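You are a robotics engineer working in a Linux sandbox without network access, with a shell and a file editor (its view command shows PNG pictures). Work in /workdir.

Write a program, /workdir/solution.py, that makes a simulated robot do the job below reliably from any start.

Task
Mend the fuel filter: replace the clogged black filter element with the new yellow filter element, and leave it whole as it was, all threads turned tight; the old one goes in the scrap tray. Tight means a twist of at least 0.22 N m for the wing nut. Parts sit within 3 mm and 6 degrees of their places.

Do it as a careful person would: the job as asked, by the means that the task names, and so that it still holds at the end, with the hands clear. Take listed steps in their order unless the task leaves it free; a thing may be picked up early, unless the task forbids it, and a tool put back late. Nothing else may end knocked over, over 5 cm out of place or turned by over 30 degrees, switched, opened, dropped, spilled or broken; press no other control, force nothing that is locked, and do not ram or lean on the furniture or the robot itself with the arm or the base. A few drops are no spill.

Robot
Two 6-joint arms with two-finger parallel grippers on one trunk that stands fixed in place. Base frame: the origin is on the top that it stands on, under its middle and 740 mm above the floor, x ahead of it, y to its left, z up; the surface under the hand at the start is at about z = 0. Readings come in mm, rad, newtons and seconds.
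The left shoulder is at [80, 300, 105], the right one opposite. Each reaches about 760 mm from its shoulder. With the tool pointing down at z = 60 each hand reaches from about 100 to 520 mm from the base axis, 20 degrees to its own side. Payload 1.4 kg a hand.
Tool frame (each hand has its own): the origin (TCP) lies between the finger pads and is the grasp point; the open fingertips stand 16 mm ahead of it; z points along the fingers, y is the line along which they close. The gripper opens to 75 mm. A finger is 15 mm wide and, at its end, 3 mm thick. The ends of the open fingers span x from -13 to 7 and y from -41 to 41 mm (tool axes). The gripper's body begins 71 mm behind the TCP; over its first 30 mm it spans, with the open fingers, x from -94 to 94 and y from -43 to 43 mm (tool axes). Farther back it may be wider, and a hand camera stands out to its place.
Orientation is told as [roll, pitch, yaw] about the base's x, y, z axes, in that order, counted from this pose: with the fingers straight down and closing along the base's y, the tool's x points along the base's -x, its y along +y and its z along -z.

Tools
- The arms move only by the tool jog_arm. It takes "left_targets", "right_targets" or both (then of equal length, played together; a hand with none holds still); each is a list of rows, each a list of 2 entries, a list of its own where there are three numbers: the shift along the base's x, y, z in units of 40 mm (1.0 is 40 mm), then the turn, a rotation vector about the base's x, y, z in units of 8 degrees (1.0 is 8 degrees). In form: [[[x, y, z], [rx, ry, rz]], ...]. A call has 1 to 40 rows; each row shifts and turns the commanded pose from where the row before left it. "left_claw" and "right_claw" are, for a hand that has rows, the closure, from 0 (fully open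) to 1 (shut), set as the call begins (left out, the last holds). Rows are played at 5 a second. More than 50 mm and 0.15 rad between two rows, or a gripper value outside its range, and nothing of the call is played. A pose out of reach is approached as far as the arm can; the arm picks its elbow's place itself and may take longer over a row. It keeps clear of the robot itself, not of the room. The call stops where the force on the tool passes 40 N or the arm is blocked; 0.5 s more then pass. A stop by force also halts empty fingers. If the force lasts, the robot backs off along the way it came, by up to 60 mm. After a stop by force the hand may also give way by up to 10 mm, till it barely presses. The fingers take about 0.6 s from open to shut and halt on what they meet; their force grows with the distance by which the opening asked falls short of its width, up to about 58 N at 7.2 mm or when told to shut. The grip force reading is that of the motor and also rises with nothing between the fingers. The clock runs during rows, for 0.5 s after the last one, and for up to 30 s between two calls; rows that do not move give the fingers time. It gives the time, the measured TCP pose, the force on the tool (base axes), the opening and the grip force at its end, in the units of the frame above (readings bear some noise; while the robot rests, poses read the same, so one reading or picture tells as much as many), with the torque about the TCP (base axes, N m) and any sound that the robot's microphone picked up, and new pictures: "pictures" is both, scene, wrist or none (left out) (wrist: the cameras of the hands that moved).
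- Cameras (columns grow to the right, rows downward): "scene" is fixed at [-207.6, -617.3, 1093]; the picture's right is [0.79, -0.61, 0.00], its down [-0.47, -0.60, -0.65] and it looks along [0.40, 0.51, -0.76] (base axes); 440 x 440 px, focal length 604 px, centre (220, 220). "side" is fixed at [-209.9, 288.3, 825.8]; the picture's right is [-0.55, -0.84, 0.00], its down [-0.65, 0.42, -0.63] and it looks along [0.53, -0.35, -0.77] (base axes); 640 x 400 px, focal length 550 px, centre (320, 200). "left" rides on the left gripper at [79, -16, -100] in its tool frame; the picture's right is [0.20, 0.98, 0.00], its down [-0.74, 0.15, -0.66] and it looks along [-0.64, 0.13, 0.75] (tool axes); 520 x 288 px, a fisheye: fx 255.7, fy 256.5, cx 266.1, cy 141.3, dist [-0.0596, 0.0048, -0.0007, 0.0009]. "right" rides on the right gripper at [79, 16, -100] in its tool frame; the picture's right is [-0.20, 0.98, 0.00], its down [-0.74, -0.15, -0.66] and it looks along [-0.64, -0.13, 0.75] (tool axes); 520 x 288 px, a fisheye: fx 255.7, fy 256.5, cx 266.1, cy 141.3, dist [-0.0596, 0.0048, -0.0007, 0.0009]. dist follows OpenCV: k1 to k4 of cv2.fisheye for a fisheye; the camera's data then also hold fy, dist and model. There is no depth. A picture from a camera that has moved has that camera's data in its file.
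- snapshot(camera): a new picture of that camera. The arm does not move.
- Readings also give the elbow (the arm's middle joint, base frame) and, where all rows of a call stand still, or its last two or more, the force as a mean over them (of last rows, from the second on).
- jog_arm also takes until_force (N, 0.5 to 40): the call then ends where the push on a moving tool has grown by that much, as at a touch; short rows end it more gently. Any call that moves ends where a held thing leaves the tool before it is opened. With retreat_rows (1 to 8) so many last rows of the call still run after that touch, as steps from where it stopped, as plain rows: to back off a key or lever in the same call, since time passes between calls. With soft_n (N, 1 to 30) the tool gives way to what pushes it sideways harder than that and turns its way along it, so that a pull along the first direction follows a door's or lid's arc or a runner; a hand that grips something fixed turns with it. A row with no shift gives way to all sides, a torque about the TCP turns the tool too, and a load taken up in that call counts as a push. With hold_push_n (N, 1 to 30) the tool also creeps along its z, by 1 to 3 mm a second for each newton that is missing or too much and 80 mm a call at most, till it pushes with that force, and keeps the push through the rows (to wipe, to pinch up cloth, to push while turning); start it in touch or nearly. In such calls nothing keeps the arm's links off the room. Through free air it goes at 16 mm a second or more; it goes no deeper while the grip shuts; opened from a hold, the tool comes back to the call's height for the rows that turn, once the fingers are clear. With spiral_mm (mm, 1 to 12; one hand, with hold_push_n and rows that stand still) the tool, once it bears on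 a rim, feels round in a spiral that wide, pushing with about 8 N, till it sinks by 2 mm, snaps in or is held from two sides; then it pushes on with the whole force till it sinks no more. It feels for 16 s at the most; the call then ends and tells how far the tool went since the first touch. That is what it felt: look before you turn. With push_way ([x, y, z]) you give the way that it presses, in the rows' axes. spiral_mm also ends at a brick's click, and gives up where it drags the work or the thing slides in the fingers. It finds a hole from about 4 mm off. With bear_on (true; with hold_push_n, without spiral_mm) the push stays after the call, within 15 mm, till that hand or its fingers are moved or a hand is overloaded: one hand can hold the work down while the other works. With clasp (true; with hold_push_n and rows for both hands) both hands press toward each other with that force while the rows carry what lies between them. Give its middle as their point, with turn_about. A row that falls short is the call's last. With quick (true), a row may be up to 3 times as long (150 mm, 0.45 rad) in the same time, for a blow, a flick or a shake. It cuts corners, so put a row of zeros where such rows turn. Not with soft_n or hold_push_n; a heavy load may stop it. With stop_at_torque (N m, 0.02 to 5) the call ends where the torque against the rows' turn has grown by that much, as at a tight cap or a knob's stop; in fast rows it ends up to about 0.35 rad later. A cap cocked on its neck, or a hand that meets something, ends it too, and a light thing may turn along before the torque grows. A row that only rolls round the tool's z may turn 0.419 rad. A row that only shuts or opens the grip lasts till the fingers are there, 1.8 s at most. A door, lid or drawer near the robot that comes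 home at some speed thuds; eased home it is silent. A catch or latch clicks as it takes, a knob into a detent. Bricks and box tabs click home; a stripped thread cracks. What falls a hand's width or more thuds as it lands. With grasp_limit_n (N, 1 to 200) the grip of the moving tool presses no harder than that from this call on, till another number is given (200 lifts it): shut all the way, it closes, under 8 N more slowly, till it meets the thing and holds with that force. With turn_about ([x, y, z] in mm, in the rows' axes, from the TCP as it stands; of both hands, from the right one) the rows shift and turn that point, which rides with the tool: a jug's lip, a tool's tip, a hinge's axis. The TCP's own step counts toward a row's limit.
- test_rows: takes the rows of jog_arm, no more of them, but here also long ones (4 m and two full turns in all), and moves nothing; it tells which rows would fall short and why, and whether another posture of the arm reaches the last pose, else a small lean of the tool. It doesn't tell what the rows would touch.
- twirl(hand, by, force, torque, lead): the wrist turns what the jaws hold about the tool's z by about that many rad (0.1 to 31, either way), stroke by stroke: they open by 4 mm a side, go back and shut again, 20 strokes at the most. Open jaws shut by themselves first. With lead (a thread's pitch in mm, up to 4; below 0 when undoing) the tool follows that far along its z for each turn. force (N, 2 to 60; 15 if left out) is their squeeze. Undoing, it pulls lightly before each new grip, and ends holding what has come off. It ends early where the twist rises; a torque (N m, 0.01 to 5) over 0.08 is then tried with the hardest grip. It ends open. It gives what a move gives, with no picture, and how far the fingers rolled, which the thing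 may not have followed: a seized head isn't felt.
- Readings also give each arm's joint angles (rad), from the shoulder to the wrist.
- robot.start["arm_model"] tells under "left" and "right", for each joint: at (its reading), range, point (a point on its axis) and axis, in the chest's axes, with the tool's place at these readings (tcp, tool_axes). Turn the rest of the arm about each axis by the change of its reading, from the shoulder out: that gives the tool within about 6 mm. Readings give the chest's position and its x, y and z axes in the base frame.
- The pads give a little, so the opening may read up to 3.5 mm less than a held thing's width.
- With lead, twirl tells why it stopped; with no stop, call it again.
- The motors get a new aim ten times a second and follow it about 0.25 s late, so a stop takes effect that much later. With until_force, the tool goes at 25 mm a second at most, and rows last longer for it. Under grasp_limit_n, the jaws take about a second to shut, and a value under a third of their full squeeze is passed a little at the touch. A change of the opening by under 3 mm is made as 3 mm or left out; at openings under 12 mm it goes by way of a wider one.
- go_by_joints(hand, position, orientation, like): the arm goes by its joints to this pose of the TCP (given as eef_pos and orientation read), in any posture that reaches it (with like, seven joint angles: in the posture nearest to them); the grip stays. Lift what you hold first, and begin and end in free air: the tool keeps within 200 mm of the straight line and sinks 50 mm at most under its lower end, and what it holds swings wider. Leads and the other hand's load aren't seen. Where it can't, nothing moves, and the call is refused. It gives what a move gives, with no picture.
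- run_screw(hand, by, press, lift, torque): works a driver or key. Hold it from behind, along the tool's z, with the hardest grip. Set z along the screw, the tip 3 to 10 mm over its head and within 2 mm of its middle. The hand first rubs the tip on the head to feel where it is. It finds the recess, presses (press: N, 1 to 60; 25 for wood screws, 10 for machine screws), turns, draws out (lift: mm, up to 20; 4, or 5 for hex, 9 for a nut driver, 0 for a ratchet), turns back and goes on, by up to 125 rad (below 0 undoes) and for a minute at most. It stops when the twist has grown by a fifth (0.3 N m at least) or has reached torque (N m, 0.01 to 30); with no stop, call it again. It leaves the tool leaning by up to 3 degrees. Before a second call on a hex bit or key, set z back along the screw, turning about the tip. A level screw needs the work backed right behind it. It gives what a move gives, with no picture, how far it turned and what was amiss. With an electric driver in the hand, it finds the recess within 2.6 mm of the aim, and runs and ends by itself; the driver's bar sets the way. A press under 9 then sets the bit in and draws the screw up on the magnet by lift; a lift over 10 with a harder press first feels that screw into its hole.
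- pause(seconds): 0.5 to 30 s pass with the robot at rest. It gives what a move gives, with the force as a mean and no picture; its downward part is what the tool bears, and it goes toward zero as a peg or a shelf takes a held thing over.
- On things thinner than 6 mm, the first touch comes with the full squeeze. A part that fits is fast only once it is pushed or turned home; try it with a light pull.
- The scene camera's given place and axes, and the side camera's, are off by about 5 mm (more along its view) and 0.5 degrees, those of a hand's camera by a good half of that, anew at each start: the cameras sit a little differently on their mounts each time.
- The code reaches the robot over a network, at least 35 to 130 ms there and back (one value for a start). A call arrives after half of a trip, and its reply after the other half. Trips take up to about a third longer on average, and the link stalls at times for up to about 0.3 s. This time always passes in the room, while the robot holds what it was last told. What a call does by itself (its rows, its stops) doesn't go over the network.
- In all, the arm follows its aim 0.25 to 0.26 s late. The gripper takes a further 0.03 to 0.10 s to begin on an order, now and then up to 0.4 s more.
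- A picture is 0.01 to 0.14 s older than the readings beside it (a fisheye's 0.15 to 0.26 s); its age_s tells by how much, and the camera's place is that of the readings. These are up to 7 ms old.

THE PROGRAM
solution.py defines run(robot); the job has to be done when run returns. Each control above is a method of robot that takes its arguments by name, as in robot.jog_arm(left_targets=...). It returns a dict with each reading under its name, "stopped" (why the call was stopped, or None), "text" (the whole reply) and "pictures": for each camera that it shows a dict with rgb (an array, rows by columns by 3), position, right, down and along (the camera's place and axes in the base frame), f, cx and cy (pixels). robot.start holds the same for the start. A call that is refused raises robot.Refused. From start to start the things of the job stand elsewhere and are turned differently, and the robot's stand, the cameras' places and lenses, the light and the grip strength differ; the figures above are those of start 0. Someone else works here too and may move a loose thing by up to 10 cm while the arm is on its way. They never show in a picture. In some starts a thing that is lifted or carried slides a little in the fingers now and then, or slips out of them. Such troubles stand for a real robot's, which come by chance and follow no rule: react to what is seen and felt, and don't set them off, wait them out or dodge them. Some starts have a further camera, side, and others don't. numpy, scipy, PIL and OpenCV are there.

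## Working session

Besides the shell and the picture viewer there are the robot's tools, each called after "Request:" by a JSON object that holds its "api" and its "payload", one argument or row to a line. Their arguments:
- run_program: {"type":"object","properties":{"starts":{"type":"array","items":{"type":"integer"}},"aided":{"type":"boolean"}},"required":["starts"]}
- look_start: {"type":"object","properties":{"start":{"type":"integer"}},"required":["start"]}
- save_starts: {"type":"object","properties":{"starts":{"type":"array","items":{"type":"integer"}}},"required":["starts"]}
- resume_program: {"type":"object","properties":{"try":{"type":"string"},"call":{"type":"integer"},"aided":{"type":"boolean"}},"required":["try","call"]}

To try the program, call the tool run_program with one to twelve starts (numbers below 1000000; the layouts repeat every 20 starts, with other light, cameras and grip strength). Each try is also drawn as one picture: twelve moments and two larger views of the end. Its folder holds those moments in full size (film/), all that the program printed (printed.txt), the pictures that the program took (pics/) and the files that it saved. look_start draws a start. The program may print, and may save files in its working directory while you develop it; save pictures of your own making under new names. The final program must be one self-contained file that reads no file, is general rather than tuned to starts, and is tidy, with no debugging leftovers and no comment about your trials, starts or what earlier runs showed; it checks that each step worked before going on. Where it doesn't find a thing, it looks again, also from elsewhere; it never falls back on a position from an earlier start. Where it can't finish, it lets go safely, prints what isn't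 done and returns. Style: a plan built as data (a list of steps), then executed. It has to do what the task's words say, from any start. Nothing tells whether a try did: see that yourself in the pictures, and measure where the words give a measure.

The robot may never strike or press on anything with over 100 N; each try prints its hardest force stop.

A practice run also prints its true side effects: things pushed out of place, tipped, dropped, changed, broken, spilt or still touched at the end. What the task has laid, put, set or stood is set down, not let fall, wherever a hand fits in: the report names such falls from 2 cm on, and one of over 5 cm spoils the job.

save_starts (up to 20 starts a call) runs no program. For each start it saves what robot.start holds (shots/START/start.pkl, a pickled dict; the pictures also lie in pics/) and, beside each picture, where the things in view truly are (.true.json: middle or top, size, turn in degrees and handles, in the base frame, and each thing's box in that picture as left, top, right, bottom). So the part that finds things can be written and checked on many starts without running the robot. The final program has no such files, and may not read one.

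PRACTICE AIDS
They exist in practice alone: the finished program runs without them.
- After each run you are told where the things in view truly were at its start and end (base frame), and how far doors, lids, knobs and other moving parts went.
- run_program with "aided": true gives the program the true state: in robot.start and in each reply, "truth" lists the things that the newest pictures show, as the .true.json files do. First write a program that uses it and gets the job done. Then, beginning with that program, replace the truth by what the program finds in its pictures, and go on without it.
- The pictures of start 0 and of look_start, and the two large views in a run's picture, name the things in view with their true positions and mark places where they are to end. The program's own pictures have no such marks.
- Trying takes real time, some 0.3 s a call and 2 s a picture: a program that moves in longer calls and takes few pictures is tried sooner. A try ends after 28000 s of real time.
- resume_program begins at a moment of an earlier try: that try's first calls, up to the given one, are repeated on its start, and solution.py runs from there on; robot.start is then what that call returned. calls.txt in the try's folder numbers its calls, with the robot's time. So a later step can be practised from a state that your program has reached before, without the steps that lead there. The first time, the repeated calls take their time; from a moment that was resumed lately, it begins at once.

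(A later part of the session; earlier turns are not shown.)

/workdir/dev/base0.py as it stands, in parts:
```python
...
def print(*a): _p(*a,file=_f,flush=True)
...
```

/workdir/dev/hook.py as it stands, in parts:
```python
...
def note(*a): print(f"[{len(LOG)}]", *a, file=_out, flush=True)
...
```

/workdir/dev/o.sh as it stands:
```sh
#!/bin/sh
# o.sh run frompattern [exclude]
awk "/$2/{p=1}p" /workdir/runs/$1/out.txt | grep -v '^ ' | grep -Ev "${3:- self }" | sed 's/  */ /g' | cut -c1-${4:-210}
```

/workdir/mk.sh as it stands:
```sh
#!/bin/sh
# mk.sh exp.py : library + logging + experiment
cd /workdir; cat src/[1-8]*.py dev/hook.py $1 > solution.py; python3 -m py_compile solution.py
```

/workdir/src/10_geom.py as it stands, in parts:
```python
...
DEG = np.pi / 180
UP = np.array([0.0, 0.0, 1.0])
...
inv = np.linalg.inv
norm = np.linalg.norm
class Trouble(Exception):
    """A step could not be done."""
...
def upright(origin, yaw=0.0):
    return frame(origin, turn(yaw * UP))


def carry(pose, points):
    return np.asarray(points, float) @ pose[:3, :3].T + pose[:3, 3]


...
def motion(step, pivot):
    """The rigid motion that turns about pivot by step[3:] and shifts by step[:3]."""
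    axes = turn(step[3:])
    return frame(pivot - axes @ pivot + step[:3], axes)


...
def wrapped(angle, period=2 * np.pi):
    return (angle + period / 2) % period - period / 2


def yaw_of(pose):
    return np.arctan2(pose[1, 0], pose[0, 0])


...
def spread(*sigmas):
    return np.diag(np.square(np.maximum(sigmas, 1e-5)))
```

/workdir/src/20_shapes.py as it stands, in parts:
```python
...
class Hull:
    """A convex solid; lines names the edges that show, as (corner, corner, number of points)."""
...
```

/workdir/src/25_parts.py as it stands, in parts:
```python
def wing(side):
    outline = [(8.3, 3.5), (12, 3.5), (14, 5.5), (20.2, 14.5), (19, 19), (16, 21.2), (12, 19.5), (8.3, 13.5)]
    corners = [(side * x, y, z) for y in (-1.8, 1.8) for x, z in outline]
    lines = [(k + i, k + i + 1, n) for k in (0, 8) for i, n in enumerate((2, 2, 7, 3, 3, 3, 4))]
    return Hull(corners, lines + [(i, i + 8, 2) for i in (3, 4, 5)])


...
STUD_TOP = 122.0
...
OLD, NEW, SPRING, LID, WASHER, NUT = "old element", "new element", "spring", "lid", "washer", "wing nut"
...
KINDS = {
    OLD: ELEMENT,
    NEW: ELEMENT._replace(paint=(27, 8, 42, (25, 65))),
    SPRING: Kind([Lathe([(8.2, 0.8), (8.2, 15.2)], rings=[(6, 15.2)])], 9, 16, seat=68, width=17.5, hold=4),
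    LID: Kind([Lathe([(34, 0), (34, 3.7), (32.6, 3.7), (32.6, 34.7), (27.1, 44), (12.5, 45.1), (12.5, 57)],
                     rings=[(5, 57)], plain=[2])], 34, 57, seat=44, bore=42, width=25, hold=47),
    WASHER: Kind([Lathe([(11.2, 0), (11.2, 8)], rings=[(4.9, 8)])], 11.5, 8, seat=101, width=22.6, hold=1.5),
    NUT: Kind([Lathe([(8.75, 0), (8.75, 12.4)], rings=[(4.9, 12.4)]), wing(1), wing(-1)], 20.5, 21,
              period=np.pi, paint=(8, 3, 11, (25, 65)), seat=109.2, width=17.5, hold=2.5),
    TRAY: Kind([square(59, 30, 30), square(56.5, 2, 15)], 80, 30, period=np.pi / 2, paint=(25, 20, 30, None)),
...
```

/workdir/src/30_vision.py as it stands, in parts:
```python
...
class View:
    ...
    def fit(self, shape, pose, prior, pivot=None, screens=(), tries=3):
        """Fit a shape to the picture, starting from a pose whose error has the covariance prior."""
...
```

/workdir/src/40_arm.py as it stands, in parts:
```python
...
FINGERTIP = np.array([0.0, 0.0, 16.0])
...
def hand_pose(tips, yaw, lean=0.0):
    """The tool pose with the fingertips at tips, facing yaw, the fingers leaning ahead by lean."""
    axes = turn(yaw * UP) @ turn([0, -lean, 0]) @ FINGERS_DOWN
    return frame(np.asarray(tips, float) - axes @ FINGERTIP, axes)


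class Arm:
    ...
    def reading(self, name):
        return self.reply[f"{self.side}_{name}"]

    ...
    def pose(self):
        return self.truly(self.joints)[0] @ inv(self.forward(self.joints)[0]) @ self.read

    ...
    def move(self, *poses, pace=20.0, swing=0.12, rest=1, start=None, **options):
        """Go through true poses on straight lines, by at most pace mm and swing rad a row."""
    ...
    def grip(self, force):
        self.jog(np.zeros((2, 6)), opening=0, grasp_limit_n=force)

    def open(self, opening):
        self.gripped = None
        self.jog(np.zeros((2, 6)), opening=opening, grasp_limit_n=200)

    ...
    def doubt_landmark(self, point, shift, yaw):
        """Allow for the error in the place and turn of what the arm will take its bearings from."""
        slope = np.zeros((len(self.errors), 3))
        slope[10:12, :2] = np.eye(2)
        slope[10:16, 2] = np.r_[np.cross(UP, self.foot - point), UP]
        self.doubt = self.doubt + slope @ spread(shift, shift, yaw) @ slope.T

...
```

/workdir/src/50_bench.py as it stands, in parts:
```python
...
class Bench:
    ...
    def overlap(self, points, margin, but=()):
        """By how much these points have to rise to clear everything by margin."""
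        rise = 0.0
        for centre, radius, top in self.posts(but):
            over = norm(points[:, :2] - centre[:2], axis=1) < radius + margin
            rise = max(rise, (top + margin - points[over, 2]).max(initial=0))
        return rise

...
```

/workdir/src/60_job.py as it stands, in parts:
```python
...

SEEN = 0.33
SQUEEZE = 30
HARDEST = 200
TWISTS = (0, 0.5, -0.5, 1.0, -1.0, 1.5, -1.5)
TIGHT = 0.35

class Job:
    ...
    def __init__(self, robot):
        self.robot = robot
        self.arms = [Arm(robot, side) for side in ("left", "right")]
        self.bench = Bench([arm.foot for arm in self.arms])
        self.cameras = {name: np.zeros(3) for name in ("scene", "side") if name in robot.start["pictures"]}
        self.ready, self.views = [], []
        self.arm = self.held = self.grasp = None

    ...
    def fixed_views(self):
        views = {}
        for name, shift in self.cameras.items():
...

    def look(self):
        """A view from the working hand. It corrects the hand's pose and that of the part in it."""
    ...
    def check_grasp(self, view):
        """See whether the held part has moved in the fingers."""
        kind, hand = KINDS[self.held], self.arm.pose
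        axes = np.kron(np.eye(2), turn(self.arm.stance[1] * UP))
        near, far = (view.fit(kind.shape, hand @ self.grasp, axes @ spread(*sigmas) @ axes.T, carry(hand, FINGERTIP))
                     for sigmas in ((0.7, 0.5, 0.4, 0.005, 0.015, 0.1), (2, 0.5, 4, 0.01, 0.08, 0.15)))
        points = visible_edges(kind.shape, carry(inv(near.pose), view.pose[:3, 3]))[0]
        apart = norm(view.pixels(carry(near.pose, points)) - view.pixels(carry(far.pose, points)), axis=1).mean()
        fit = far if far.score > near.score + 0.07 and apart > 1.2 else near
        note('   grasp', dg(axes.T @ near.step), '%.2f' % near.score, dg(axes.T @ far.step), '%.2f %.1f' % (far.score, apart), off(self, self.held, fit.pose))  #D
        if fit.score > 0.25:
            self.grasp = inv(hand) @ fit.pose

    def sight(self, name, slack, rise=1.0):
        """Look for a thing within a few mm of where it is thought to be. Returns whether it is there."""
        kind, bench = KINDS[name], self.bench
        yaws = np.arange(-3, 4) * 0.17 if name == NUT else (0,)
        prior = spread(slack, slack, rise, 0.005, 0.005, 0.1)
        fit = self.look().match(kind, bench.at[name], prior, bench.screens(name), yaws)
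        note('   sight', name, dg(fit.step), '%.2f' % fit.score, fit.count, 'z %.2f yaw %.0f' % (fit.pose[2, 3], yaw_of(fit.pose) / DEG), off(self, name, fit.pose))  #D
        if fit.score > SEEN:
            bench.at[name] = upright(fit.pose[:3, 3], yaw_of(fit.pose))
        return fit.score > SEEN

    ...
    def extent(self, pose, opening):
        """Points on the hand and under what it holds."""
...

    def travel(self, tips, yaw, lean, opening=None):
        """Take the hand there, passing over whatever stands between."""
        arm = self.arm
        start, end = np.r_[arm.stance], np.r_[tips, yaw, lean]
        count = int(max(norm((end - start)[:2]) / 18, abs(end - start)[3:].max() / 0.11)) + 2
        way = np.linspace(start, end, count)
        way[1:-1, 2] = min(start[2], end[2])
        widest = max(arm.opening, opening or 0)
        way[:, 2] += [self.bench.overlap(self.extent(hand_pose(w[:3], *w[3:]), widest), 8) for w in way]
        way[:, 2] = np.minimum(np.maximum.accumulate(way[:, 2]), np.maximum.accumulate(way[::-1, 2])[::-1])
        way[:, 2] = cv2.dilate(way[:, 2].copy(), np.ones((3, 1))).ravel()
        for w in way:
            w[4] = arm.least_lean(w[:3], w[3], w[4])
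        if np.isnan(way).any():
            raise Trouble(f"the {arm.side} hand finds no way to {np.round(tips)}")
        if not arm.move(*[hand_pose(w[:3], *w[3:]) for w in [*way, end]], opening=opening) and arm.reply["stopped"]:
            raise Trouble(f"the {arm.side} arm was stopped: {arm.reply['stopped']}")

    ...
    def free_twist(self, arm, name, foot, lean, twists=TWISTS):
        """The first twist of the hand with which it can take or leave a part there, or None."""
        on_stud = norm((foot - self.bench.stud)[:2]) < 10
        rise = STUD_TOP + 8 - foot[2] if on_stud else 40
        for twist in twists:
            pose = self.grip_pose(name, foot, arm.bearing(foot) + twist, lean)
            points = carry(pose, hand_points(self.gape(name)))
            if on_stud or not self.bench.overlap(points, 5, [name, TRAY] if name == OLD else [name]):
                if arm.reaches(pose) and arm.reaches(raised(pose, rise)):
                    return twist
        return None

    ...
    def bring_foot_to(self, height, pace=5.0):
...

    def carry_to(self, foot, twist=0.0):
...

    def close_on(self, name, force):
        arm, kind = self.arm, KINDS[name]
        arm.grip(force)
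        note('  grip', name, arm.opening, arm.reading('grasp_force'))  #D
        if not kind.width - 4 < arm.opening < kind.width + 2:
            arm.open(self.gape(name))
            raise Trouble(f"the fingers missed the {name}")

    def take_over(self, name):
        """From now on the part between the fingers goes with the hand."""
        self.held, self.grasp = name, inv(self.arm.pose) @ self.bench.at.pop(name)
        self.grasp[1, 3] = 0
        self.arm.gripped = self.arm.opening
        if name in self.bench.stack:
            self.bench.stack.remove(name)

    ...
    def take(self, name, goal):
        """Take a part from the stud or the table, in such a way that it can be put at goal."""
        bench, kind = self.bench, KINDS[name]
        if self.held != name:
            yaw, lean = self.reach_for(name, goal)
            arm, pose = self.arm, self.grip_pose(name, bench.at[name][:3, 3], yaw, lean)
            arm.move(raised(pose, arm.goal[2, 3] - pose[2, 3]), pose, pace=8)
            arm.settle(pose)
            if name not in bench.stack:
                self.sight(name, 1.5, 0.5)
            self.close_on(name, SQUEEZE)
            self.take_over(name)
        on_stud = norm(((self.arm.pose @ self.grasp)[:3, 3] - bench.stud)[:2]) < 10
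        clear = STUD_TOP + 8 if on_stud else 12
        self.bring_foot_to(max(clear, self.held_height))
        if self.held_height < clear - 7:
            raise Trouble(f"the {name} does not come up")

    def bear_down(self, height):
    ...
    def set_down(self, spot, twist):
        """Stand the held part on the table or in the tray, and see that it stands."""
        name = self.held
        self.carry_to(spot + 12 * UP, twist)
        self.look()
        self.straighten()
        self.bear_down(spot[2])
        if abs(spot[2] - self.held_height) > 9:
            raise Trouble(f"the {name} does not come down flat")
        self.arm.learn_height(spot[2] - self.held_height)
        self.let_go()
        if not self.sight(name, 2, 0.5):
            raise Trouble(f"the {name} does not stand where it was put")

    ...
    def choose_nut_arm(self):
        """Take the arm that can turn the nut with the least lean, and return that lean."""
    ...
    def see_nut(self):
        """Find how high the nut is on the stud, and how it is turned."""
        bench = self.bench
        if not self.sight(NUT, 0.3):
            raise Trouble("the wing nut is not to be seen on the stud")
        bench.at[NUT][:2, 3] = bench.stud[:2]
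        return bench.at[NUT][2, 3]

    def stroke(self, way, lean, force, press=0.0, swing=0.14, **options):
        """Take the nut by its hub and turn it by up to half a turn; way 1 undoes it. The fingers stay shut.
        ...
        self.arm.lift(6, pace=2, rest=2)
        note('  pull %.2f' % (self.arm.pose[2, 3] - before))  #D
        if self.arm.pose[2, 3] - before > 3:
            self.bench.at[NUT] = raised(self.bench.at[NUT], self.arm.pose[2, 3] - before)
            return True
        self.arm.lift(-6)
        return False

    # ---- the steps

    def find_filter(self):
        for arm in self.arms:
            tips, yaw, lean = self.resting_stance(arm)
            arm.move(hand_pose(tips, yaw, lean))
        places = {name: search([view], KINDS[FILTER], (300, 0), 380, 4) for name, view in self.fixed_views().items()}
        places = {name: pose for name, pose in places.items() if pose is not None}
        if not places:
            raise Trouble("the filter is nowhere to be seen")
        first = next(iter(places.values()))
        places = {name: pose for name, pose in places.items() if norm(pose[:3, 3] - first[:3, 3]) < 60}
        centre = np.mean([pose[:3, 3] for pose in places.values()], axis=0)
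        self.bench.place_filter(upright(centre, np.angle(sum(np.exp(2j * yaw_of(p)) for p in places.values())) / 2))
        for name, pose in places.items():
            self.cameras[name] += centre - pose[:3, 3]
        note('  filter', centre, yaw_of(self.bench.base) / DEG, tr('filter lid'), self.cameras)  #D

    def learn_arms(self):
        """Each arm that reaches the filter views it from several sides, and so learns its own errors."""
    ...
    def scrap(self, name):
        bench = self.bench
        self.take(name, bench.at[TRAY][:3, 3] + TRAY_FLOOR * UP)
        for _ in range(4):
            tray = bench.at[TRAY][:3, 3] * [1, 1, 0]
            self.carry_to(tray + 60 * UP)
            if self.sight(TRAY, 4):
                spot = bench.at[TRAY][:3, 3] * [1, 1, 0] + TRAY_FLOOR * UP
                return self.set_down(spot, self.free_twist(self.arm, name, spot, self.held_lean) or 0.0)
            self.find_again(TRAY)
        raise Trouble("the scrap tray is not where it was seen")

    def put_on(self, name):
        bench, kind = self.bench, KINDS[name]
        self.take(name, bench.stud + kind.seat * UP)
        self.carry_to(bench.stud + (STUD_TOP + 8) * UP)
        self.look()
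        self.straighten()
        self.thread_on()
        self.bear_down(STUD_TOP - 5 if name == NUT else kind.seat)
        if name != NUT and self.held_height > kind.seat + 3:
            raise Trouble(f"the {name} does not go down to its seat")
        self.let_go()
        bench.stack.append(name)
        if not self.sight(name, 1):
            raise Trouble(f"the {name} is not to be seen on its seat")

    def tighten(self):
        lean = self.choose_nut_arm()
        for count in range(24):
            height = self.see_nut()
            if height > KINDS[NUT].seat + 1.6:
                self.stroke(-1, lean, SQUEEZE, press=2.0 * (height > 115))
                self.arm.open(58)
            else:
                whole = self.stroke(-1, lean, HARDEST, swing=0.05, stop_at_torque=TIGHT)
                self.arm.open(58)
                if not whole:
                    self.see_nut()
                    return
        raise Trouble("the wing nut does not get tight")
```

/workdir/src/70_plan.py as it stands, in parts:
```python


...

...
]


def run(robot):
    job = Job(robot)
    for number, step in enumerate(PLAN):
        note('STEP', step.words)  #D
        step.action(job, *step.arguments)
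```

```bash
cd /workdir && cp -r src src_v1 && python3 - <<'E'
import re
def sub(f,a,b,n=1):
    s=open(f).read(); assert s.count(a)>=1,(f,a); open(f,'w').write(s.replace(a,b) if n==0 else s.replace(a,b,n))
P='src/25_parts.py';J='src/60_job.py'
sub(P,'''    outline = [(8.3, 3.5), (12, 3.5), (14, 5.5), (20.2, 14.5), (19, 19), (16, 21.2), (12, 19.5), (8.3, 13.5)]
    corners = [(side * x, y, z) for y in (-1.8, 1.8) for x, z in outline]
    lines = [(k + i, k + i + 1, n) for k in (0, 8) for i, n in enumerate((2, 2, 7, 3, 3, 3, 4))]
    return Hull(corners, lines + [(i, i + 8, 2) for i in (3, 4, 5)])
''','''    outline = [(8.3, 3.3), (13, 3), (21.1, 14), (18.7, 19.5), (16.3, 20.6), (11.5, 19.5), (8.3, 13.5)]
    corners = [(side * x, y, z) for y in (-1.87, 1.87) for x, z in outline]
    return Hull(corners, [(k + i, k + i + 1, n) for k in (0, 7) for i, n in enumerate((2, 9, 3, 3, 3, 4))])
''')
sub(P,'rings=[(4.9, 12.4)]','rings=[(5.1, 12.4)]')
sub(P,'width=22.6, hold=1.5','width=22.4, hold=2.5')
sub(P,'width=25, hold=47','width=24.8, hold=47')
sub(P,'seat=109.2, width=17.5','seat=109.2, width=18')
sub(J,'TIGHT = 0.35','TIGHT = 0.42\nCRUISE = 75\nOVER_STUD = STUD_TOP + 13')
sub(J,'self.arm = self.held = self.grasp = None','self.arm = self.held = self.grasp = self.first_grasp = None')
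sub(J,'''        near, far = (view.fit(kind.shape, hand @ self.grasp, axes @ spread(*sigmas) @ axes.T, carry(hand, FINGERTIP))
                     for sigmas in ((0.7, 0.5, 0.4, 0.005, 0.015, 0.1), (2, 0.5, 4, 0.01, 0.08, 0.15)))''',
'''        near, far = (view.fit(kind.shape, hand @ self.first_grasp, axes @ spread(*s) @ axes.T, carry(hand, FINGERTIP))
                     for s in ((0.9, 0.5, 0.5, 0.005, 0.02, 0.1), (2.5, 0.5, 4, 0.01, 0.1, 0.15)))''')
sub(J,'''            self.grasp = inv(hand) @ fit.pose
''','''            self.grasp = inv(hand) @ fit.pose
            if fit is far:
                self.first_grasp = self.grasp
''')
sub(J,'''        way[1:-1, 2] = min(start[2], end[2])
        widest = max(arm.opening, opening or 0)
        way[:, 2] += [self.bench.overlap(self.extent(hand_pose(w[:3], *w[3:]), widest), 8) for w in way]
''','''        way[1:-1, 2] = min(start[2], end[2])
        floor = CRUISE if norm((end - start)[:2]) > 30 else 0
        for w in way:
            points = self.extent(hand_pose(w[:3], *w[3:]), max(arm.opening, opening or 0))
            w[2] += max(self.bench.overlap(points, 10), floor - points[:, 2].min())
''')
sub(J,'rise = STUD_TOP + 8 - foot[2] if on_stud else 40','rise = OVER_STUD - foot[2] if on_stud else 40')
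sub(J,'if not kind.width - 4 < arm.opening < kind.width + 2:','if not kind.width - 4 < arm.opening < kind.width + (0.1 if name == WASHER else 2):')
sub(J,'''        self.grasp[1, 3] = 0
''','''        self.grasp[1, 3] = 0
        self.first_grasp = self.grasp
''')
sub(J,'''        clear = STUD_TOP + 8 if on_stud else 12
        self.bring_foot_to(max(clear, self.held_height))
        if self.held_height < clear - 7:
            raise Trouble(f"the {name} does not come up")
''','''        clear = OVER_STUD if on_stud else 16
        for _ in range(3):
            self.bring_foot_to(max(clear, self.held_height))
            self.look()
            if self.held_height > clear - 8:
                return
        raise Trouble(f"the {name} does not come up")
''')
sub(J,'self.carry_to(tray + 60 * UP)','self.carry_to(tray + CRUISE * UP)')
sub(J,'self.carry_to(bench.stud + (STUD_TOP + 8) * UP)','self.carry_to(bench.stud + OVER_STUD * UP)')
sub(J,'self.carry_to(spot + 12 * UP, twist)','self.carry_to(spot + 18 * UP, twist)')
sub(J,'''        for name, pose in places.items():
            self.cameras[name] += centre - pose[:3, 3]
''','''        for name, pose in places.items():
            self.cameras[name] += centre - pose[:3, 3]
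        for arm in self.arms:
            arm.doubt_landmark(centre, 8, 1.5 * DEG)
''')
s=open(J).read()
s=s[:s.index('    def tighten(self):')]+'''    def tighten(self):
        lean = self.choose_nut_arm()
        seat = KINDS[NUT].seat
        for _ in range(26):
            height = self.see_nut()
            if height > seat + 1.6:
                free = self.stroke(-1, lean, SQUEEZE, press=2.0 * (height > seat + 5.5), stop_at_torque=TIGHT)
            else:
                free = self.stroke(-1, lean, HARDEST, swing=0.05, stop_at_torque=TIGHT)
            tight = not free and self.bears_twist()
            self.arm.open(58)
            if tight and self.see_nut() < seat + 2:
                return
            if tight:
                self.stroke(1, lean, HARDEST)
                self.arm.open(58)
        raise Trouble("the wing nut does not get tight")
'''
open(J,'w').write(s)
sub(J,'''    # ---- the steps
''','''    def bears_twist(self):
        """Turn the gripped nut on in small steps. Returns whether it comes to hold the twist of a tight nut."""
        arm, before = self.arm, self.arm.pose
        arm.grip(HARDEST)
        for _ in range(20):
            goal = arm.goal
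            arm.move(motion(np.r_[0, 0, 0, -0.035 * UP], carry(goal, FINGERTIP)) @ goal, start=goal)
            note('   twist', arm.reading('wrist_torque'), '%.1f' % (yaw_of(arm.pose) / DEG), arm.opening)  #D
            if arm.reading("wrist_torque")[2] > TIGHT:
                break
        nut = self.bench.at[NUT]
        self.bench.at[NUT] = upright(nut[:3, 3], yaw_of(nut) + wrapped(yaw_of(arm.pose) - yaw_of(before)))
        return arm.reading("wrist_torque")[2] > TIGHT

    # ---- the steps
''')
sub(J,'''    def sight(self, name, slack, rise=1.0):''','''    def sight(self, name, slack, rise=1.0, enough=SEEN):''')
sub(J,'''        if fit.score > SEEN:
            bench.at[name] = upright(fit.pose[:3, 3], yaw_of(fit.pose))
        return fit.score > SEEN''','''        if fit.score > enough:
            bench.at[name] = upright(fit.pose[:3, 3], yaw_of(fit.pose))
        return fit.score > enough''')
sub(J,'if not self.sight(NUT, 0.3):','if not self.sight(NUT, 0.3, enough=0.22):')
sub(J,'SEEN = 0.33','SEEN = 0.3')
sub('src/70_plan.py','''        step.action(job, *step.arguments)
''','''        for attempt in range(3):
            try:
                step.action(job, *step.arguments)
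                break
            except Slipped:
                job.arm.gripped = job.held = None
                job.arm.look(); job.fixed_views()
                raise
            except (Trouble, robot.Refused) as trouble:
                note('TROUBLE', trouble)  #D
                print(trouble)
        else:
            return
''')
E
./mk.sh
```

```text
(no output)
```

Request:
{"api": "run_program", "payload": {
  "starts": [3,5,6,8,10,14,15,16],
  "aided": true
}}

```text
start 3: the program ran to its end; ended at 1093 s after 469 calls; force stops 0; side effects: none; picture: runs/015_start3/film.png
truly, at the start (base frame, mm): yellow filter element middle [389.0, 5.0, 25.0], turned -119.0 degrees; filter lid middle [258.0, 49.0, 73.0], turned -92.0 degrees; nylon sealing washer middle [258.0, 49.0, 105.0], turned -92.0 degrees; wing nut middle [258.0, 49.0, 120.0], turned -92.0 degrees; scrap top [242.0, -98.0, 4.0], turned -89.0 degrees; delivery valve middle [323.0, -277.0, 23.0], turned -92.0 degrees; copper washer middle [320.0, -329.0, 21.0], turned -92.0 degrees; pump barrel middle [325.0, -221.0, 36.0], turned -92.0 degrees; valve spring middle [318.0, -379.0, 22.0], turned -92.0 degrees; delivery valve middle [278.0, -275.0, 23.0], turned -92.0 degrees; copper washer middle [276.0, -327.0, 21.0], turned -92.0 degrees; pump barrel middle [280.0, -219.0, 36.0], turned -92.0 degrees; valve spring middle [273.0, -377.0, 22.0], turned -92.0 degrees; parts board middle [254.0, -296.0, 22.0], turned -92.0 degrees; delivery valve middle [233.0, -273.0, 23.0], turned -92.0 degrees; copper washer middle [231.0, -325.0, 21.0], turned -92.0 degrees
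truly, at the end (base frame, mm): yellow filter element middle [258.0, 49.0, 43.0], turned -128.0 degrees; filter lid middle [259.0, 49.0, 73.0], turned -92.0 degrees; nylon sealing washer middle [258.0, 49.0, 105.0], turned -78.0 degrees; wing nut middle [258.0, 49.0, 120.0], turned -53.0 degrees; clogged black filter element middle [243.0, -97.0, 29.0], turned -106.0 degrees; scrap top [242.0, -98.0, 4.0], turned -89.0 degrees; copper washer middle [276.0, -327.0, 21.0], turned -92.0 degrees; valve spring middle [273.0, -377.0, 22.0], turned -92.0 degrees; copper washer middle [320.0, -329.0, 21.0], turned -92.0 degrees; valve spring middle [318.0, -379.0, 22.0], turned -92.0 degrees; copper washer middle [231.0, -325.0, 21.0], turned -92.0 degrees; valve spring middle [229.0, -375.0, 22.0], turned -92.0 degrees; delivery valve middle [278.0, -275.0, 23.0], turned -92.0 degrees; delivery valve middle [323.0, -277.0, 23.0], turned -92.0 degrees; parts board middle [254.0, -296.0, 22.0], turned -92.0 degrees; delivery valve middle [233.0, -273.0, 23.0], turned -92.0 degrees

start 5: the program ran to its end; ended at 50 s after 12 calls; force stops 0; side effects: none; picture: runs/015_start5/film.png
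truly, at the start (base frame, mm): yellow filter element middle [145.0, 44.0, 25.0], turned -151.0 degrees; filter lid middle [290.0, 14.0, 73.0], turned -89.0 degrees; nylon sealing washer middle [290.0, 14.0, 105.0], turned -89.0 degrees; wing nut middle [290.0, 14.0, 120.0], turned -89.0 degrees; scrap top [229.0, -117.0, 4.0], turned -98.0 degrees; pump barrel middle [371.0, -252.0, 36.0], turned -89.0 degrees; delivery valve middle [372.0, -308.0, 23.0], turned -89.0 degrees; pump barrel middle [326.0, -253.0, 36.0], turned -89.0 degrees; copper washer middle [373.0, -360.0, 21.0], turned -89.0 degrees; delivery valve middle [327.0, -309.0, 23.0], turned -89.0 degrees; copper washer middle [328.0, -361.0, 21.0], turned -89.0 degrees; parts board middle [305.0, -331.0, 22.0], turned -89.0 degrees; pump barrel middle [281.0, -253.0, 36.0], turned -89.0 degrees; delivery valve middle [282.0, -309.0, 23.0], turned -89.0 degrees; valve spring middle [373.0, -410.0, 22.0], turned -89.0 degrees; copper washer middle [283.0, -361.0, 21.0], turned -89.0 degrees
truly, at the end (base frame, mm): yellow filter element middle [145.0, 44.0, 25.0], turned -151.0 degrees; filter lid middle [290.0, 14.0, 73.0], turned -89.0 degrees; wing nut middle [290.0, 14.0, 120.0], turned -89.0 degrees; scrap top [229.0, -117.0, 4.0], turned -98.0 degrees; copper washer middle [283.0, -361.0, 21.0], turned -89.0 degrees; copper washer middle [238.0, -362.0, 21.0], turned -89.0 degrees; delivery valve middle [282.0, -309.0, 23.0], turned -89.0 degrees; copper washer middle [328.0, -361.0, 21.0], turned -89.0 degrees; delivery valve middle [237.0, -310.0, 23.0], turned -89.0 degrees; pump barrel middle [281.0, -253.0, 36.0], turned -89.0 degrees; valve spring middle [283.0, -411.0, 22.0], turned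 -89.0 degrees; delivery valve middle [327.0, -309.0, 23.0], turned -89.0 degrees; pump barrel middle [236.0, -254.0, 36.0], turned -89.0 degrees; parts board middle [305.0, -331.0, 22.0], turned -89.0 degrees; valve spring middle [238.0, -412.0, 22.0], turned -89.0 degrees; pump barrel middle [326.0, -253.0, 36.0], turned -89.0 degrees
the filter is nowhere to be seen
the filter is nowhere to be seen
the filter is nowhere to be seen

start 6: the program ran to its end; ended at 516 s after 221 calls; force stops 0; side effects: ff old is still touched; picture: runs/015_start6/film.png
truly, at the start (base frame, mm): yellow filter element middle [124.0, 116.0, 25.0], turned -52.0 degrees; filter lid middle [244.0, 32.0, 73.0], turned -84.0 degrees; nylon sealing washer middle [244.0, 32.0, 105.0], turned -84.0 degrees; wing nut middle [244.0, 32.0, 120.0], turned -84.0 degrees; scrap top [268.0, -111.0, 4.0], turned -90.0 degrees; delivery valve middle [357.0, -281.0, 23.0], turned -84.0 degrees; copper washer middle [363.0, -332.0, 21.0], turned -84.0 degrees; pump barrel middle [351.0, -225.0, 36.0], turned -84.0 degrees; delivery valve middle [312.0, -286.0, 23.0], turned -84.0 degrees; copper washer middle [318.0, -337.0, 21.0], turned -84.0 degrees; valve spring middle [369.0, -382.0, 22.0], turned -84.0 degrees; pump barrel middle [306.0, -230.0, 36.0], turned -84.0 degrees; parts board middle [293.0, -310.0, 22.0], turned -84.0 degrees; valve spring middle [324.0, -387.0, 22.0], turned -84.0 degrees; delivery valve middle [268.0, -291.0, 23.0], turned -84.0 degrees; copper washer middle [274.0, -342.0, 21.0], turned -84.0 degrees
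truly, at the end (base frame, mm): yellow filter element middle [124.0, 116.0, 25.0], turned -52.0 degrees; element spring middle [176.0, 211.0, 8.0], turned -7.0 degrees; filter lid middle [247.0, 269.0, 29.0], turned -38.0 degrees; nylon sealing washer middle [139.0, 22.0, 4.0], turned -103.0 degrees; wing nut middle [235.0, 161.0, 10.0], turned -40.0 degrees; clogged black filter element middle [243.0, 32.0, 161.0], turned -84.0 degrees; scrap top [268.0, -111.0, 4.0], turned -90.0 degrees; copper washer middle [274.0, -342.0, 21.0], turned -84.0 degrees; copper washer middle [229.0, -347.0, 21.0], turned -84.0 degrees; valve spring middle [279.0, -392.0, 22.0], turned -84.0 degrees; valve spring middle [234.0, -397.0, 22.0], turned -84.0 degrees; copper washer middle [318.0, -337.0, 21.0], turned -84.0 degrees; delivery valve middle [268.0, -291.0, 23.0], turned -84.0 degrees; delivery valve middle [223.0, -296.0, 23.0], turned -84.0 degrees; valve spring middle [324.0, -387.0, 22.0], turned -84.0 degrees; parts board middle [293.0, -310.0, 22.0], turned -84.0 degrees
the left hand does not reach [ 273. -109.  122.]
the left hand does not reach [ 273. -109.  122.]
the left hand does not reach [ 273. -109.  122.]

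start 8: the program ran to its end; ended at 1126 s after 478 calls; force stops 0; side effects: none; picture: runs/015_start8/film.png
truly, at the start (base frame, mm): yellow filter element middle [235.0, 188.0, 25.0], turned 96.0 degrees; filter lid middle [281.0, 28.0, 73.0], turned -97.0 degrees; nylon sealing washer middle [281.0, 28.0, 105.0], turned -97.0 degrees; wing nut middle [281.0, 28.0, 120.0], turned -97.0 degrees; scrap top [301.0, -118.0, 4.0], turned -73.0 degrees; pump barrel middle [326.0, -246.0, 36.0], turned -97.0 degrees; delivery valve middle [319.0, -302.0, 23.0], turned -97.0 degrees; copper washer middle [313.0, -353.0, 21.0], turned -97.0 degrees; pump barrel middle [281.0, -241.0, 36.0], turned -97.0 degrees; delivery valve middle [274.0, -296.0, 23.0], turned -97.0 degrees; valve spring middle [307.0, -403.0, 22.0], turned -97.0 degrees; copper washer middle [268.0, -348.0, 21.0], turned -97.0 degrees; parts board middle [249.0, -315.0, 22.0], turned -97.0 degrees; pump barrel middle [236.0, -235.0, 36.0], turned -97.0 degrees; valve spring middle [262.0, -398.0, 22.0], turned -97.0 degrees; delivery valve middle [230.0, -291.0, 23.0], turned -97.0 degrees
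truly, at the end (base frame, mm): filter lid middle [280.0, 29.0, 73.0], turned -89.0 degrees; nylon sealing washer middle [280.0, 29.0, 105.0], turned -104.0 degrees; wing nut middle [281.0, 28.0, 120.0], turned -51.0 degrees; clogged black filter element middle [301.0, -117.0, 29.0], turned -119.0 degrees; scrap top [301.0, -118.0, 4.0], turned -73.0 degrees; copper washer middle [268.0, -348.0, 21.0], turned -97.0 degrees; copper washer middle [223.0, -343.0, 21.0], turned -97.0 degrees; delivery valve middle [274.0, -296.0, 23.0], turned -97.0 degrees; copper washer middle [313.0, -353.0, 21.0], turned -97.0 degrees; delivery valve middle [230.0, -291.0, 23.0], turned -97.0 degrees; valve spring middle [262.0, -398.0, 22.0], turned -97.0 degrees; parts board middle [249.0, -315.0, 22.0], turned -97.0 degrees; pump barrel middle [281.0, -241.0, 36.0], turned -97.0 degrees; delivery valve middle [319.0, -302.0, 23.0], turned -97.0 degrees; valve spring middle [217.0, -392.0, 22.0], turned -97.0 degrees; pump barrel middle [236.0, -235.0, 36.0], turned -97.0 degrees

start 10: the program ran to its end; ended at 463 s after 191 calls; force stops 0; side effects: ff lid is still touched; picture: runs/015_start10/film.png
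truly, at the start (base frame, mm): yellow filter element middle [272.0, 119.0, 25.0], turned 54.0 degrees; filter lid middle [217.0, 25.0, 73.0], turned -90.0 degrees; nylon sealing washer middle [217.0, 26.0, 105.0], turned -90.0 degrees; wing nut middle [217.0, 25.0, 120.0], turned -90.0 degrees; scrap top [240.0, -116.0, 4.0], turned -86.0 degrees; pump barrel middle [292.0, -242.0, 36.0], turned -90.0 degrees; delivery valve middle [292.0, -298.0, 23.0], turned -90.0 degrees; copper washer middle [292.0, -350.0, 21.0], turned -90.0 degrees; valve spring middle [291.0, -400.0, 22.0], turned -90.0 degrees; pump barrel middle [247.0, -242.0, 36.0], turned -90.0 degrees; delivery valve middle [247.0, -298.0, 23.0], turned -90.0 degrees; copper washer middle [247.0, -350.0, 21.0], turned -90.0 degrees; parts board middle [224.0, -320.0, 22.0], turned -90.0 degrees; valve spring middle [246.0, -400.0, 22.0], turned -90.0 degrees; pump barrel middle [202.0, -241.0, 36.0], turned -90.0 degrees; delivery valve middle [202.0, -297.0, 23.0], turned -90.0 degrees
truly, at the end (base frame, mm): yellow filter element middle [272.0, 119.0, 25.0], turned 54.0 degrees; element spring middle [217.0, 25.0, 76.0], turned -90.0 degrees; filter lid middle [216.0, 25.0, 164.0], turned -90.0 degrees; nylon sealing washer middle [120.0, 132.0, 4.0], turned -72.0 degrees; wing nut middle [192.0, 167.0, 10.0], turned -47.0 degrees; clogged black filter element middle [217.0, 25.0, 43.0], turned -90.0 degrees; scrap top [240.0, -116.0, 4.0], turned -86.0 degrees; scrap tray middle [240.0, -116.0, 15.0], turned -86.0 degrees; fuel filter leaflet middle [493.0, 89.0, 133.0], turned -77.0 degrees; pump barrel middle [202.0, -241.0, 36.0], turned -90.0 degrees; pump barrel middle [247.0, -242.0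, 36.0], turned -90.0 degrees; pump barrel middle [157.0, -241.0, 36.0], turned -90.0 degrees; pump barrel middle [292.0, -242.0, 36.0], turned -90.0 degrees; delivery valve middle [202.0, -297.0, 23.0], turned -90.0 degrees; delivery valve middle [247.0, -298.0, 23.0], turned -90.0 degrees; delivery valve middle [157.0, -297.0, 23.0], turned -90.0 degrees
the right hand finds no way to [-62. 170.  67.]
the right hand finds no way to [-62. 170.  67.]
the right hand finds no way to [-62. 170.  67.]

start 14: the program ran to its end; ended at 1319 s after 582 calls; force stops 0; side effects: none; picture: runs/015_start14/film.png
truly, at the start (base frame, mm): yellow filter element middle [210.0, 104.0, 25.0], turned -9.0 degrees; filter lid middle [248.0, -84.0, 73.0], turned -85.0 degrees; nylon sealing washer middle [248.0, -84.0, 105.0], turned -85.0 degrees; wing nut middle [248.0, -84.0, 120.0], turned -85.0 degrees; pump barrel middle [347.0, -344.0, 36.0], turned -85.0 degrees; pump barrel middle [302.0, -348.0, 36.0], turned -85.0 degrees; delivery valve middle [351.0, -400.0, 23.0], turned -85.0 degrees; pump barrel middle [257.0, -351.0, 36.0], turned -85.0 degrees; delivery valve middle [306.0, -403.0, 23.0], turned -85.0 degrees; copper washer middle [355.0, -452.0, 21.0], turned -85.0 degrees; parts board middle [286.0, -427.0, 22.0], turned -85.0 degrees; delivery valve middle [262.0, -407.0, 23.0], turned -85.0 degrees; copper washer middle [311.0, -455.0, 21.0], turned -85.0 degrees; pump barrel middle [212.0, -355.0, 36.0], turned -85.0 degrees; valve spring middle [359.0, -501.0, 22.0], turned -85.0 degrees; copper washer middle [266.0, -459.0, 21.0], turned -85.0 degrees
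truly, at the end (base frame, mm): yellow filter element middle [248.0, -84.0, 43.0], turned -28.0 degrees; element spring middle [248.0, -85.0, 76.0], turned -103.0 degrees; filter lid middle [248.0, -84.0, 73.0], turned -79.0 degrees; nylon sealing washer middle [249.0, -84.0, 105.0], turned -86.0 degrees; wing nut middle [248.0, -84.0, 120.0], turned -133.0 degrees; clogged black filter element middle [184.0, -230.0, 29.0], turned -51.0 degrees; scrap top [184.0, -230.0, 4.0], turned -94.0 degrees; pump barrel middle [257.0, -351.0, 36.0], turned -85.0 degrees; pump barrel middle [302.0, -348.0, 36.0], turned -85.0 degrees; pump barrel middle [212.0, -355.0, 36.0], turned -85.0 degrees; pump barrel middle [347.0, -344.0, 36.0], turned -85.0 degrees; delivery valve middle [262.0, -407.0, 23.0], turned -85.0 degrees; delivery valve middle [306.0, -403.0, 23.0], turned -85.0 degrees; delivery valve middle [217.0, -410.0, 23.0], turned -85.0 degrees; parts board middle [286.0, -427.0, 22.0], turned -85.0 degrees; delivery valve middle [351.0, -400.0, 23.0], turned -85.0 degrees

start 15: the program ran to its end; ended at 731 s after 316 calls; force stops 0; side effects: ff spring is still touched; picture: runs/015_start15/film.png
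truly, at the start (base frame, mm): yellow filter element middle [121.0, 46.0, 25.0], turned 86.0 degrees; filter lid middle [258.0, -14.0, 73.0], turned -92.0 degrees; nylon sealing washer middle [258.0, -14.0, 105.0], turned -92.0 degrees; wing nut middle [258.0, -14.0, 120.0], turned -92.0 degrees; scrap top [296.0, -150.0, 4.0], turned -85.0 degrees; pump barrel middle [327.0, -284.0, 36.0], turned -92.0 degrees; delivery valve middle [325.0, -340.0, 23.0], turned -92.0 degrees; pump barrel middle [282.0, -282.0, 36.0], turned -92.0 degrees; copper washer middle [323.0, -392.0, 21.0], turned -92.0 degrees; delivery valve middle [280.0, -338.0, 23.0], turned -92.0 degrees; pump barrel middle [237.0, -281.0, 36.0], turned -92.0 degrees; copper washer middle [278.0, -390.0, 21.0], turned -92.0 degrees; parts board middle [257.0, -359.0, 22.0], turned -92.0 degrees; valve spring middle [322.0, -442.0, 22.0], turned -92.0 degrees; delivery valve middle [235.0, -337.0, 23.0], turned -92.0 degrees; scrap tray middle [296.0, -150.0, 15.0], turned -85.0 degrees
truly, at the end (base frame, mm): yellow filter element middle [258.0, -15.0, 43.0], turned 61.0 degrees; element spring middle [258.0, -14.0, 82.0], turned -81.0 degrees; filter lid middle [258.0, 200.0, 29.0], turned -63.0 degrees; nylon sealing washer middle [140.0, -49.0, 4.0], turned -74.0 degrees; wing nut middle [203.0, 120.0, 10.0], turned -112.0 degrees; clogged black filter element middle [293.0, -150.0, 29.0], turned -115.0 degrees; scrap top [296.0, -150.0, 4.0], turned -85.0 degrees; pump barrel middle [282.0, -282.0, 36.0], turned -92.0 degrees; pump barrel middle [237.0, -281.0, 36.0], turned -92.0 degrees; delivery valve middle [280.0, -338.0, 23.0], turned -92.0 degrees; delivery valve middle [235.0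, -337.0, 23.0], turned -92.0 degrees; pump barrel middle [327.0, -284.0, 36.0], turned -92.0 degrees; parts board middle [257.0, -359.0, 22.0], turned -92.0 degrees; pump barrel middle [192.0, -279.0, 36.0], turned -92.0 degrees; copper washer middle [278.0, -390.0, 21.0], turned -92.0 degrees; copper washer middle [233.0, -389.0, 21.0], turned -92.0 degrees
the spring does not go down to its seat
the spring does not go down to its seat
the spring does not go down to its seat

start 16: the program ran to its end; ended at 502 s after 205 calls; force stops 0; side effects: ff lid is still touched; picture: runs/015_start16/film.png
truly, at the start (base frame, mm): yellow filter element middle [150.0, 137.0, 25.0], turned -51.0 degrees; filter lid middle [222.0, 33.0, 73.0], turned -93.0 degrees; nylon sealing washer middle [222.0, 33.0, 105.0], turned -93.0 degrees; wing nut middle [222.0, 33.0, 120.0], turned -93.0 degrees; scrap top [164.0, -117.0, 4.0], turned -90.0 degrees; pump barrel middle [287.0, -238.0, 36.0], turned -93.0 degrees; delivery valve middle [284.0, -294.0, 23.0], turned -93.0 degrees; copper washer middle [282.0, -346.0, 21.0], turned -93.0 degrees; valve spring middle [279.0, -395.0, 22.0], turned -93.0 degrees; pump barrel middle [242.0, -236.0, 36.0], turned -93.0 degrees; delivery valve middle [239.0, -292.0, 23.0], turned -93.0 degrees; copper washer middle [237.0, -343.0, 21.0], turned -93.0 degrees; parts board middle [216.0, -312.0, 22.0], turned -93.0 degrees; valve spring middle [234.0, -393.0, 22.0], turned -93.0 degrees; pump barrel middle [197.0, -233.0, 36.0], turned -93.0 degrees; delivery valve middle [194.0, -289.0, 23.0], turned -93.0 degrees
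truly, at the end (base frame, mm): yellow filter element middle [150.0, 137.0, 25.0], turned -51.0 degrees; element spring middle [222.0, 33.0, 76.0], turned -93.0 degrees; filter lid middle [220.0, 29.0, 162.0], turned -93.0 degrees; nylon sealing washer middle [222.0, 140.0, 4.0], turned -53.0 degrees; wing nut middle [222.0, 197.0, 10.0], turned -33.0 degrees; clogged black filter element middle [222.0, 33.0, 43.0], turned -93.0 degrees; scrap top [164.0, -117.0, 4.0], turned -90.0 degrees; scrap tray middle [164.0, -117.0, 15.0], turned -90.0 degrees; fuel filter leaflet middle [465.0, 91.0, 133.0], turned -77.0 degrees; pump barrel middle [197.0, -233.0, 36.0], turned -93.0 degrees; pump barrel middle [242.0, -236.0, 36.0], turned -93.0 degrees; pump barrel middle [152.0, -231.0, 36.0], turned -93.0 degrees; pump barrel middle [287.0, -238.0, 36.0], turned -93.0 degrees; delivery valve middle [194.0, -289.0, 23.0], turned -93.0 degrees; delivery valve middle [239.0, -292.0, 23.0], turned -93.0 degrees; delivery valve middle [149.0, -287.0, 23.0], turned -93.0 degrees
the fingers missed the wing nut
the right hand finds no way to [-55. 175.  69.]
the right hand finds no way to [-55. 175.  69.]
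the right hand finds no way to [-55. 175.  69.]
```

```bash
cd /workdir; for s in 3 6 8 10 14 15 16; do echo "== $s"; grep -E " spot| hold " runs/015_start$s/out.txt | sed 's/  */ /g; s/np.float64//g; s/\([0-9]\.[0-9][0-9]\)[0-9]*/\1/g' | tr '\n' ';' | cut -c1-620; echo; done; dev/o.sh 015_start15 "put the spring" | head -24
```

```text
== 3
[149] spot [250.51 183.66 0. ];[159] spot [142.51 135.66 0. ];[159] hold right 0.2 [0, 0];[178] spot [262.51 291.66 0. ];[178] hold left 0.2 [0, 0];[195] spot [142.51 63.66 0. ];[195] hold left 0.05 [0, 0];[212] hold left 0.15 [0, 0];[230] hold left 0.15 [0, 0];[252] hold left 0.05 [0, 0];[275] hold left 0.2 [0, 0];[301] hold right 0.2 [0, 0];[332] hold left 0.05 [(-0.01), 0];

== 6
[151] spot [240.96 163.07 0. ];[161] spot [144.96 19.07 0. ];[161] hold left 0.05 [0, 0];[177] spot [252.96 271.07 0. ];[177] hold left 0.1 [0, 0];[193] spot [180.96 211.07 0. ];[193] hold left 0.05 [0, 1.0];[210] hold left 0.1 [0, 0];

== 8
[157] spot [166.51 59.31 0. ];[167] spot [154.51 143.31 0. ];[167] hold left 0.05 [0, 0];[183] spot [286.51 287.31 0. ];[183] hold left 0.2 [0, 0];[199] spot [178.51 -12.69 0. ];[199] hold left 0.05 [0, 0];[217] hold right 0.15 [0, 0];[238] hold left 0.15 [0, 0];[266] hold left 0.05 [0, 0];[292] hold left 0.2 [0, 0];[317] hold left 0.05 [0, 0];[343] hold left 0.05 [(-0.08), 0];

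== 10
[153] spot [190.43 168.75 0. ];[163] spot [118.43 132.75 0. ];[163] hold right 0.05 [0, 0];[180] spot [-61.57 168.75 0. ];[180] hold right 0.25 [0, 0];[187] spot [-61.57 168.75 0. ];[189] spot [-61.57 168.75 0. ];

== 14
[150] spot [159.83 21.29 0. ];[162] spot [255.83 33.29 0. ];[162] hold right 0.05 [0, -0.5];[180] spot [111.83 129.29 0. ];[180] hold right 0.15 [0, 0];[196] spot [147.83 -86.71 0. ];[196] hold right 0.05 [0, 0];[213] hold right 0.1 [0, 1.0];[231] hold right 0.1 [0, 0];[256] hold right 0.05 [0, 0];[292] hold right 0.05 [0, 0];[329] hold right 0.05 [0, 0];[366] hold right 0.05 [0, 0];[396] hold right 0.15 [0, 0];[421] hold right 0.05 [-0.5, 0];[447] hold right 0.05 [(-0.03), 0];

== 15
[153] spot [202.81 111.57 0. ];[165] spot [142.81 -56.43 0. ];[165] hold right 0.05 [0, 0];[180] spot [262.81 195.57 0. ];[180] hold left 0.25 [0, 0];[197] spot [274.81 99.57 0. ];[197] hold left 0.1 [0, 0];[214] hold right 0.15 [0, 0];[234] hold right 0.15 [0, 0];[259] hold left 0.1 [0, 0];

== 16
[165] spot [220.39 198.51 0. ];[175] spot [220.39 138.51 0. ];[175] hold left 0.05 [0, 0.5];[193] spot [-55.61 174.51 0. ];[193] hold right 0.35 [0, 0];[201] spot [-55.61 174.51 0. ];[203] spot [-55.61 174.51 0. ];

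[259] STEP put the spring on the stud
[259] hold left 0.1 [0, 0]
[262] sight spring [ 0.44 0.01 0.19 0.05 0.08 -0. ] 0.45 87 z 2.05 yaw 104 err [-2.7 1.3 2. ] tilt 0/0
[266] sight spring [-0.84 -0.42 -0.06 0.02 0.06 -0. ] 0.38 87 z 1.99 yaw 104 err [-3.5 0.9 2. ] tilt 0/0
[267] grip spring 15.7 31.5
[269] grasp [ 0.09 0.22 -0.01 -0.04 -0.46 -0.28] 0.36 [ 0.95 -0.14 -1.41 0.05 8.1 -1.3 ] 0.41 1.8 err [-2.6 2. 2.5] tilt 0/1
[271] grasp [-0.45 -0.62 -0.23 0.02 0.09 0.73] 0.31 [ 1.82 -0.2 -3.89 0.13 10.3 -4.46] 0.47 1.9 err [ 0.3 -0.4 -1.6] tilt 10/1
[275] grasp [ 0.52 -0.02 0.02 0. -0.12 -0.05] 0.39 [1.12 0.03 0.09 0.01 6.61 0.25] 0.54 1.0 err [ 1.6 -2. -0.5] tilt 1/9
[275] miss [-1.77 1.29 -0. ]
[277] grasp [ 0.71 -0.1 0.11 0.03 -0.09 -0.46] 0.37 [ 1.42 -0.02 -0.09 0.01 4.15 -0.17] 0.48 0.7 err [ 1.3 -2.7 -0.6] tilt 1/9
[277] miss [ 0.35 -0.42 -0. ]
[278] first -6.12
[279] enter -5.54 [-0.3, 0.6, -0.5] [ 0.02 -0.58 0.39]
[281] down 73.88 73.84 [1.57, -2.86, 3.15] [ 0.03 -2.36 8.6 ]
[281] TROUBLE the spring does not go down to its seat
[283] grasp [ 0.35 0.05 0.01 0. -0.38 0.18] 0.43 [ 1.14 0.16 -0.56 0.01 -1.75 1.69] 0.51 0.4 err [ 0.7 -2.7 -0.3] tilt 1/9
[285] grasp [ 0.3 0.03 0.01 0.03 -0.36 0.21] 0.42 [ 1.19 0.15 -0.59 0.09 -1.82 2.2 ] 0.49 0.4 err [ 0.7 -2.7 -0.3] tilt 1/9
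[288] grasp [ 0.58 0.05 0.04 -0.01 -0.19 0.25] 0.37 [ 0.72 0.02 0.42 0.02 6.41 -0.31] 0.47 1.0 err [ 1.9 -2.9 -0.4] tilt 0/8
[288] miss [ 2.02 -0.17 -0. ]
[290] grasp [ 0.56 0.02 0.05 0. -0.16 0.15] 0.36 [ 1.36 0.14 -0.58 -0.02 -0.68 1.45] 0.39 0.3 err [ 2. -1.7 -0.5] tilt 1/8
[290] miss [ 0.34 1.16 -0. ]
[292] grasp [ 0.48 0.04 0.04 0.03 -0.09 0.2 ] 0.39 [ 0.69 0.06 0.44 -0.02 6.19 1.14] 0.49 1.0 err [ 1.3 -2.7 -0.8] tilt 1/8
[292] miss [-0.7 -1.44 -0. ]
[294] grasp [ 0.56 0.03 0.06 0.01 -0.15 0.17] 0.38 [ 0.6 -0. 0.55 -0.04 6.9 1.14] 0.49 1.0 err [ 1.2 -2.5 -1.2] tilt 0/8
```

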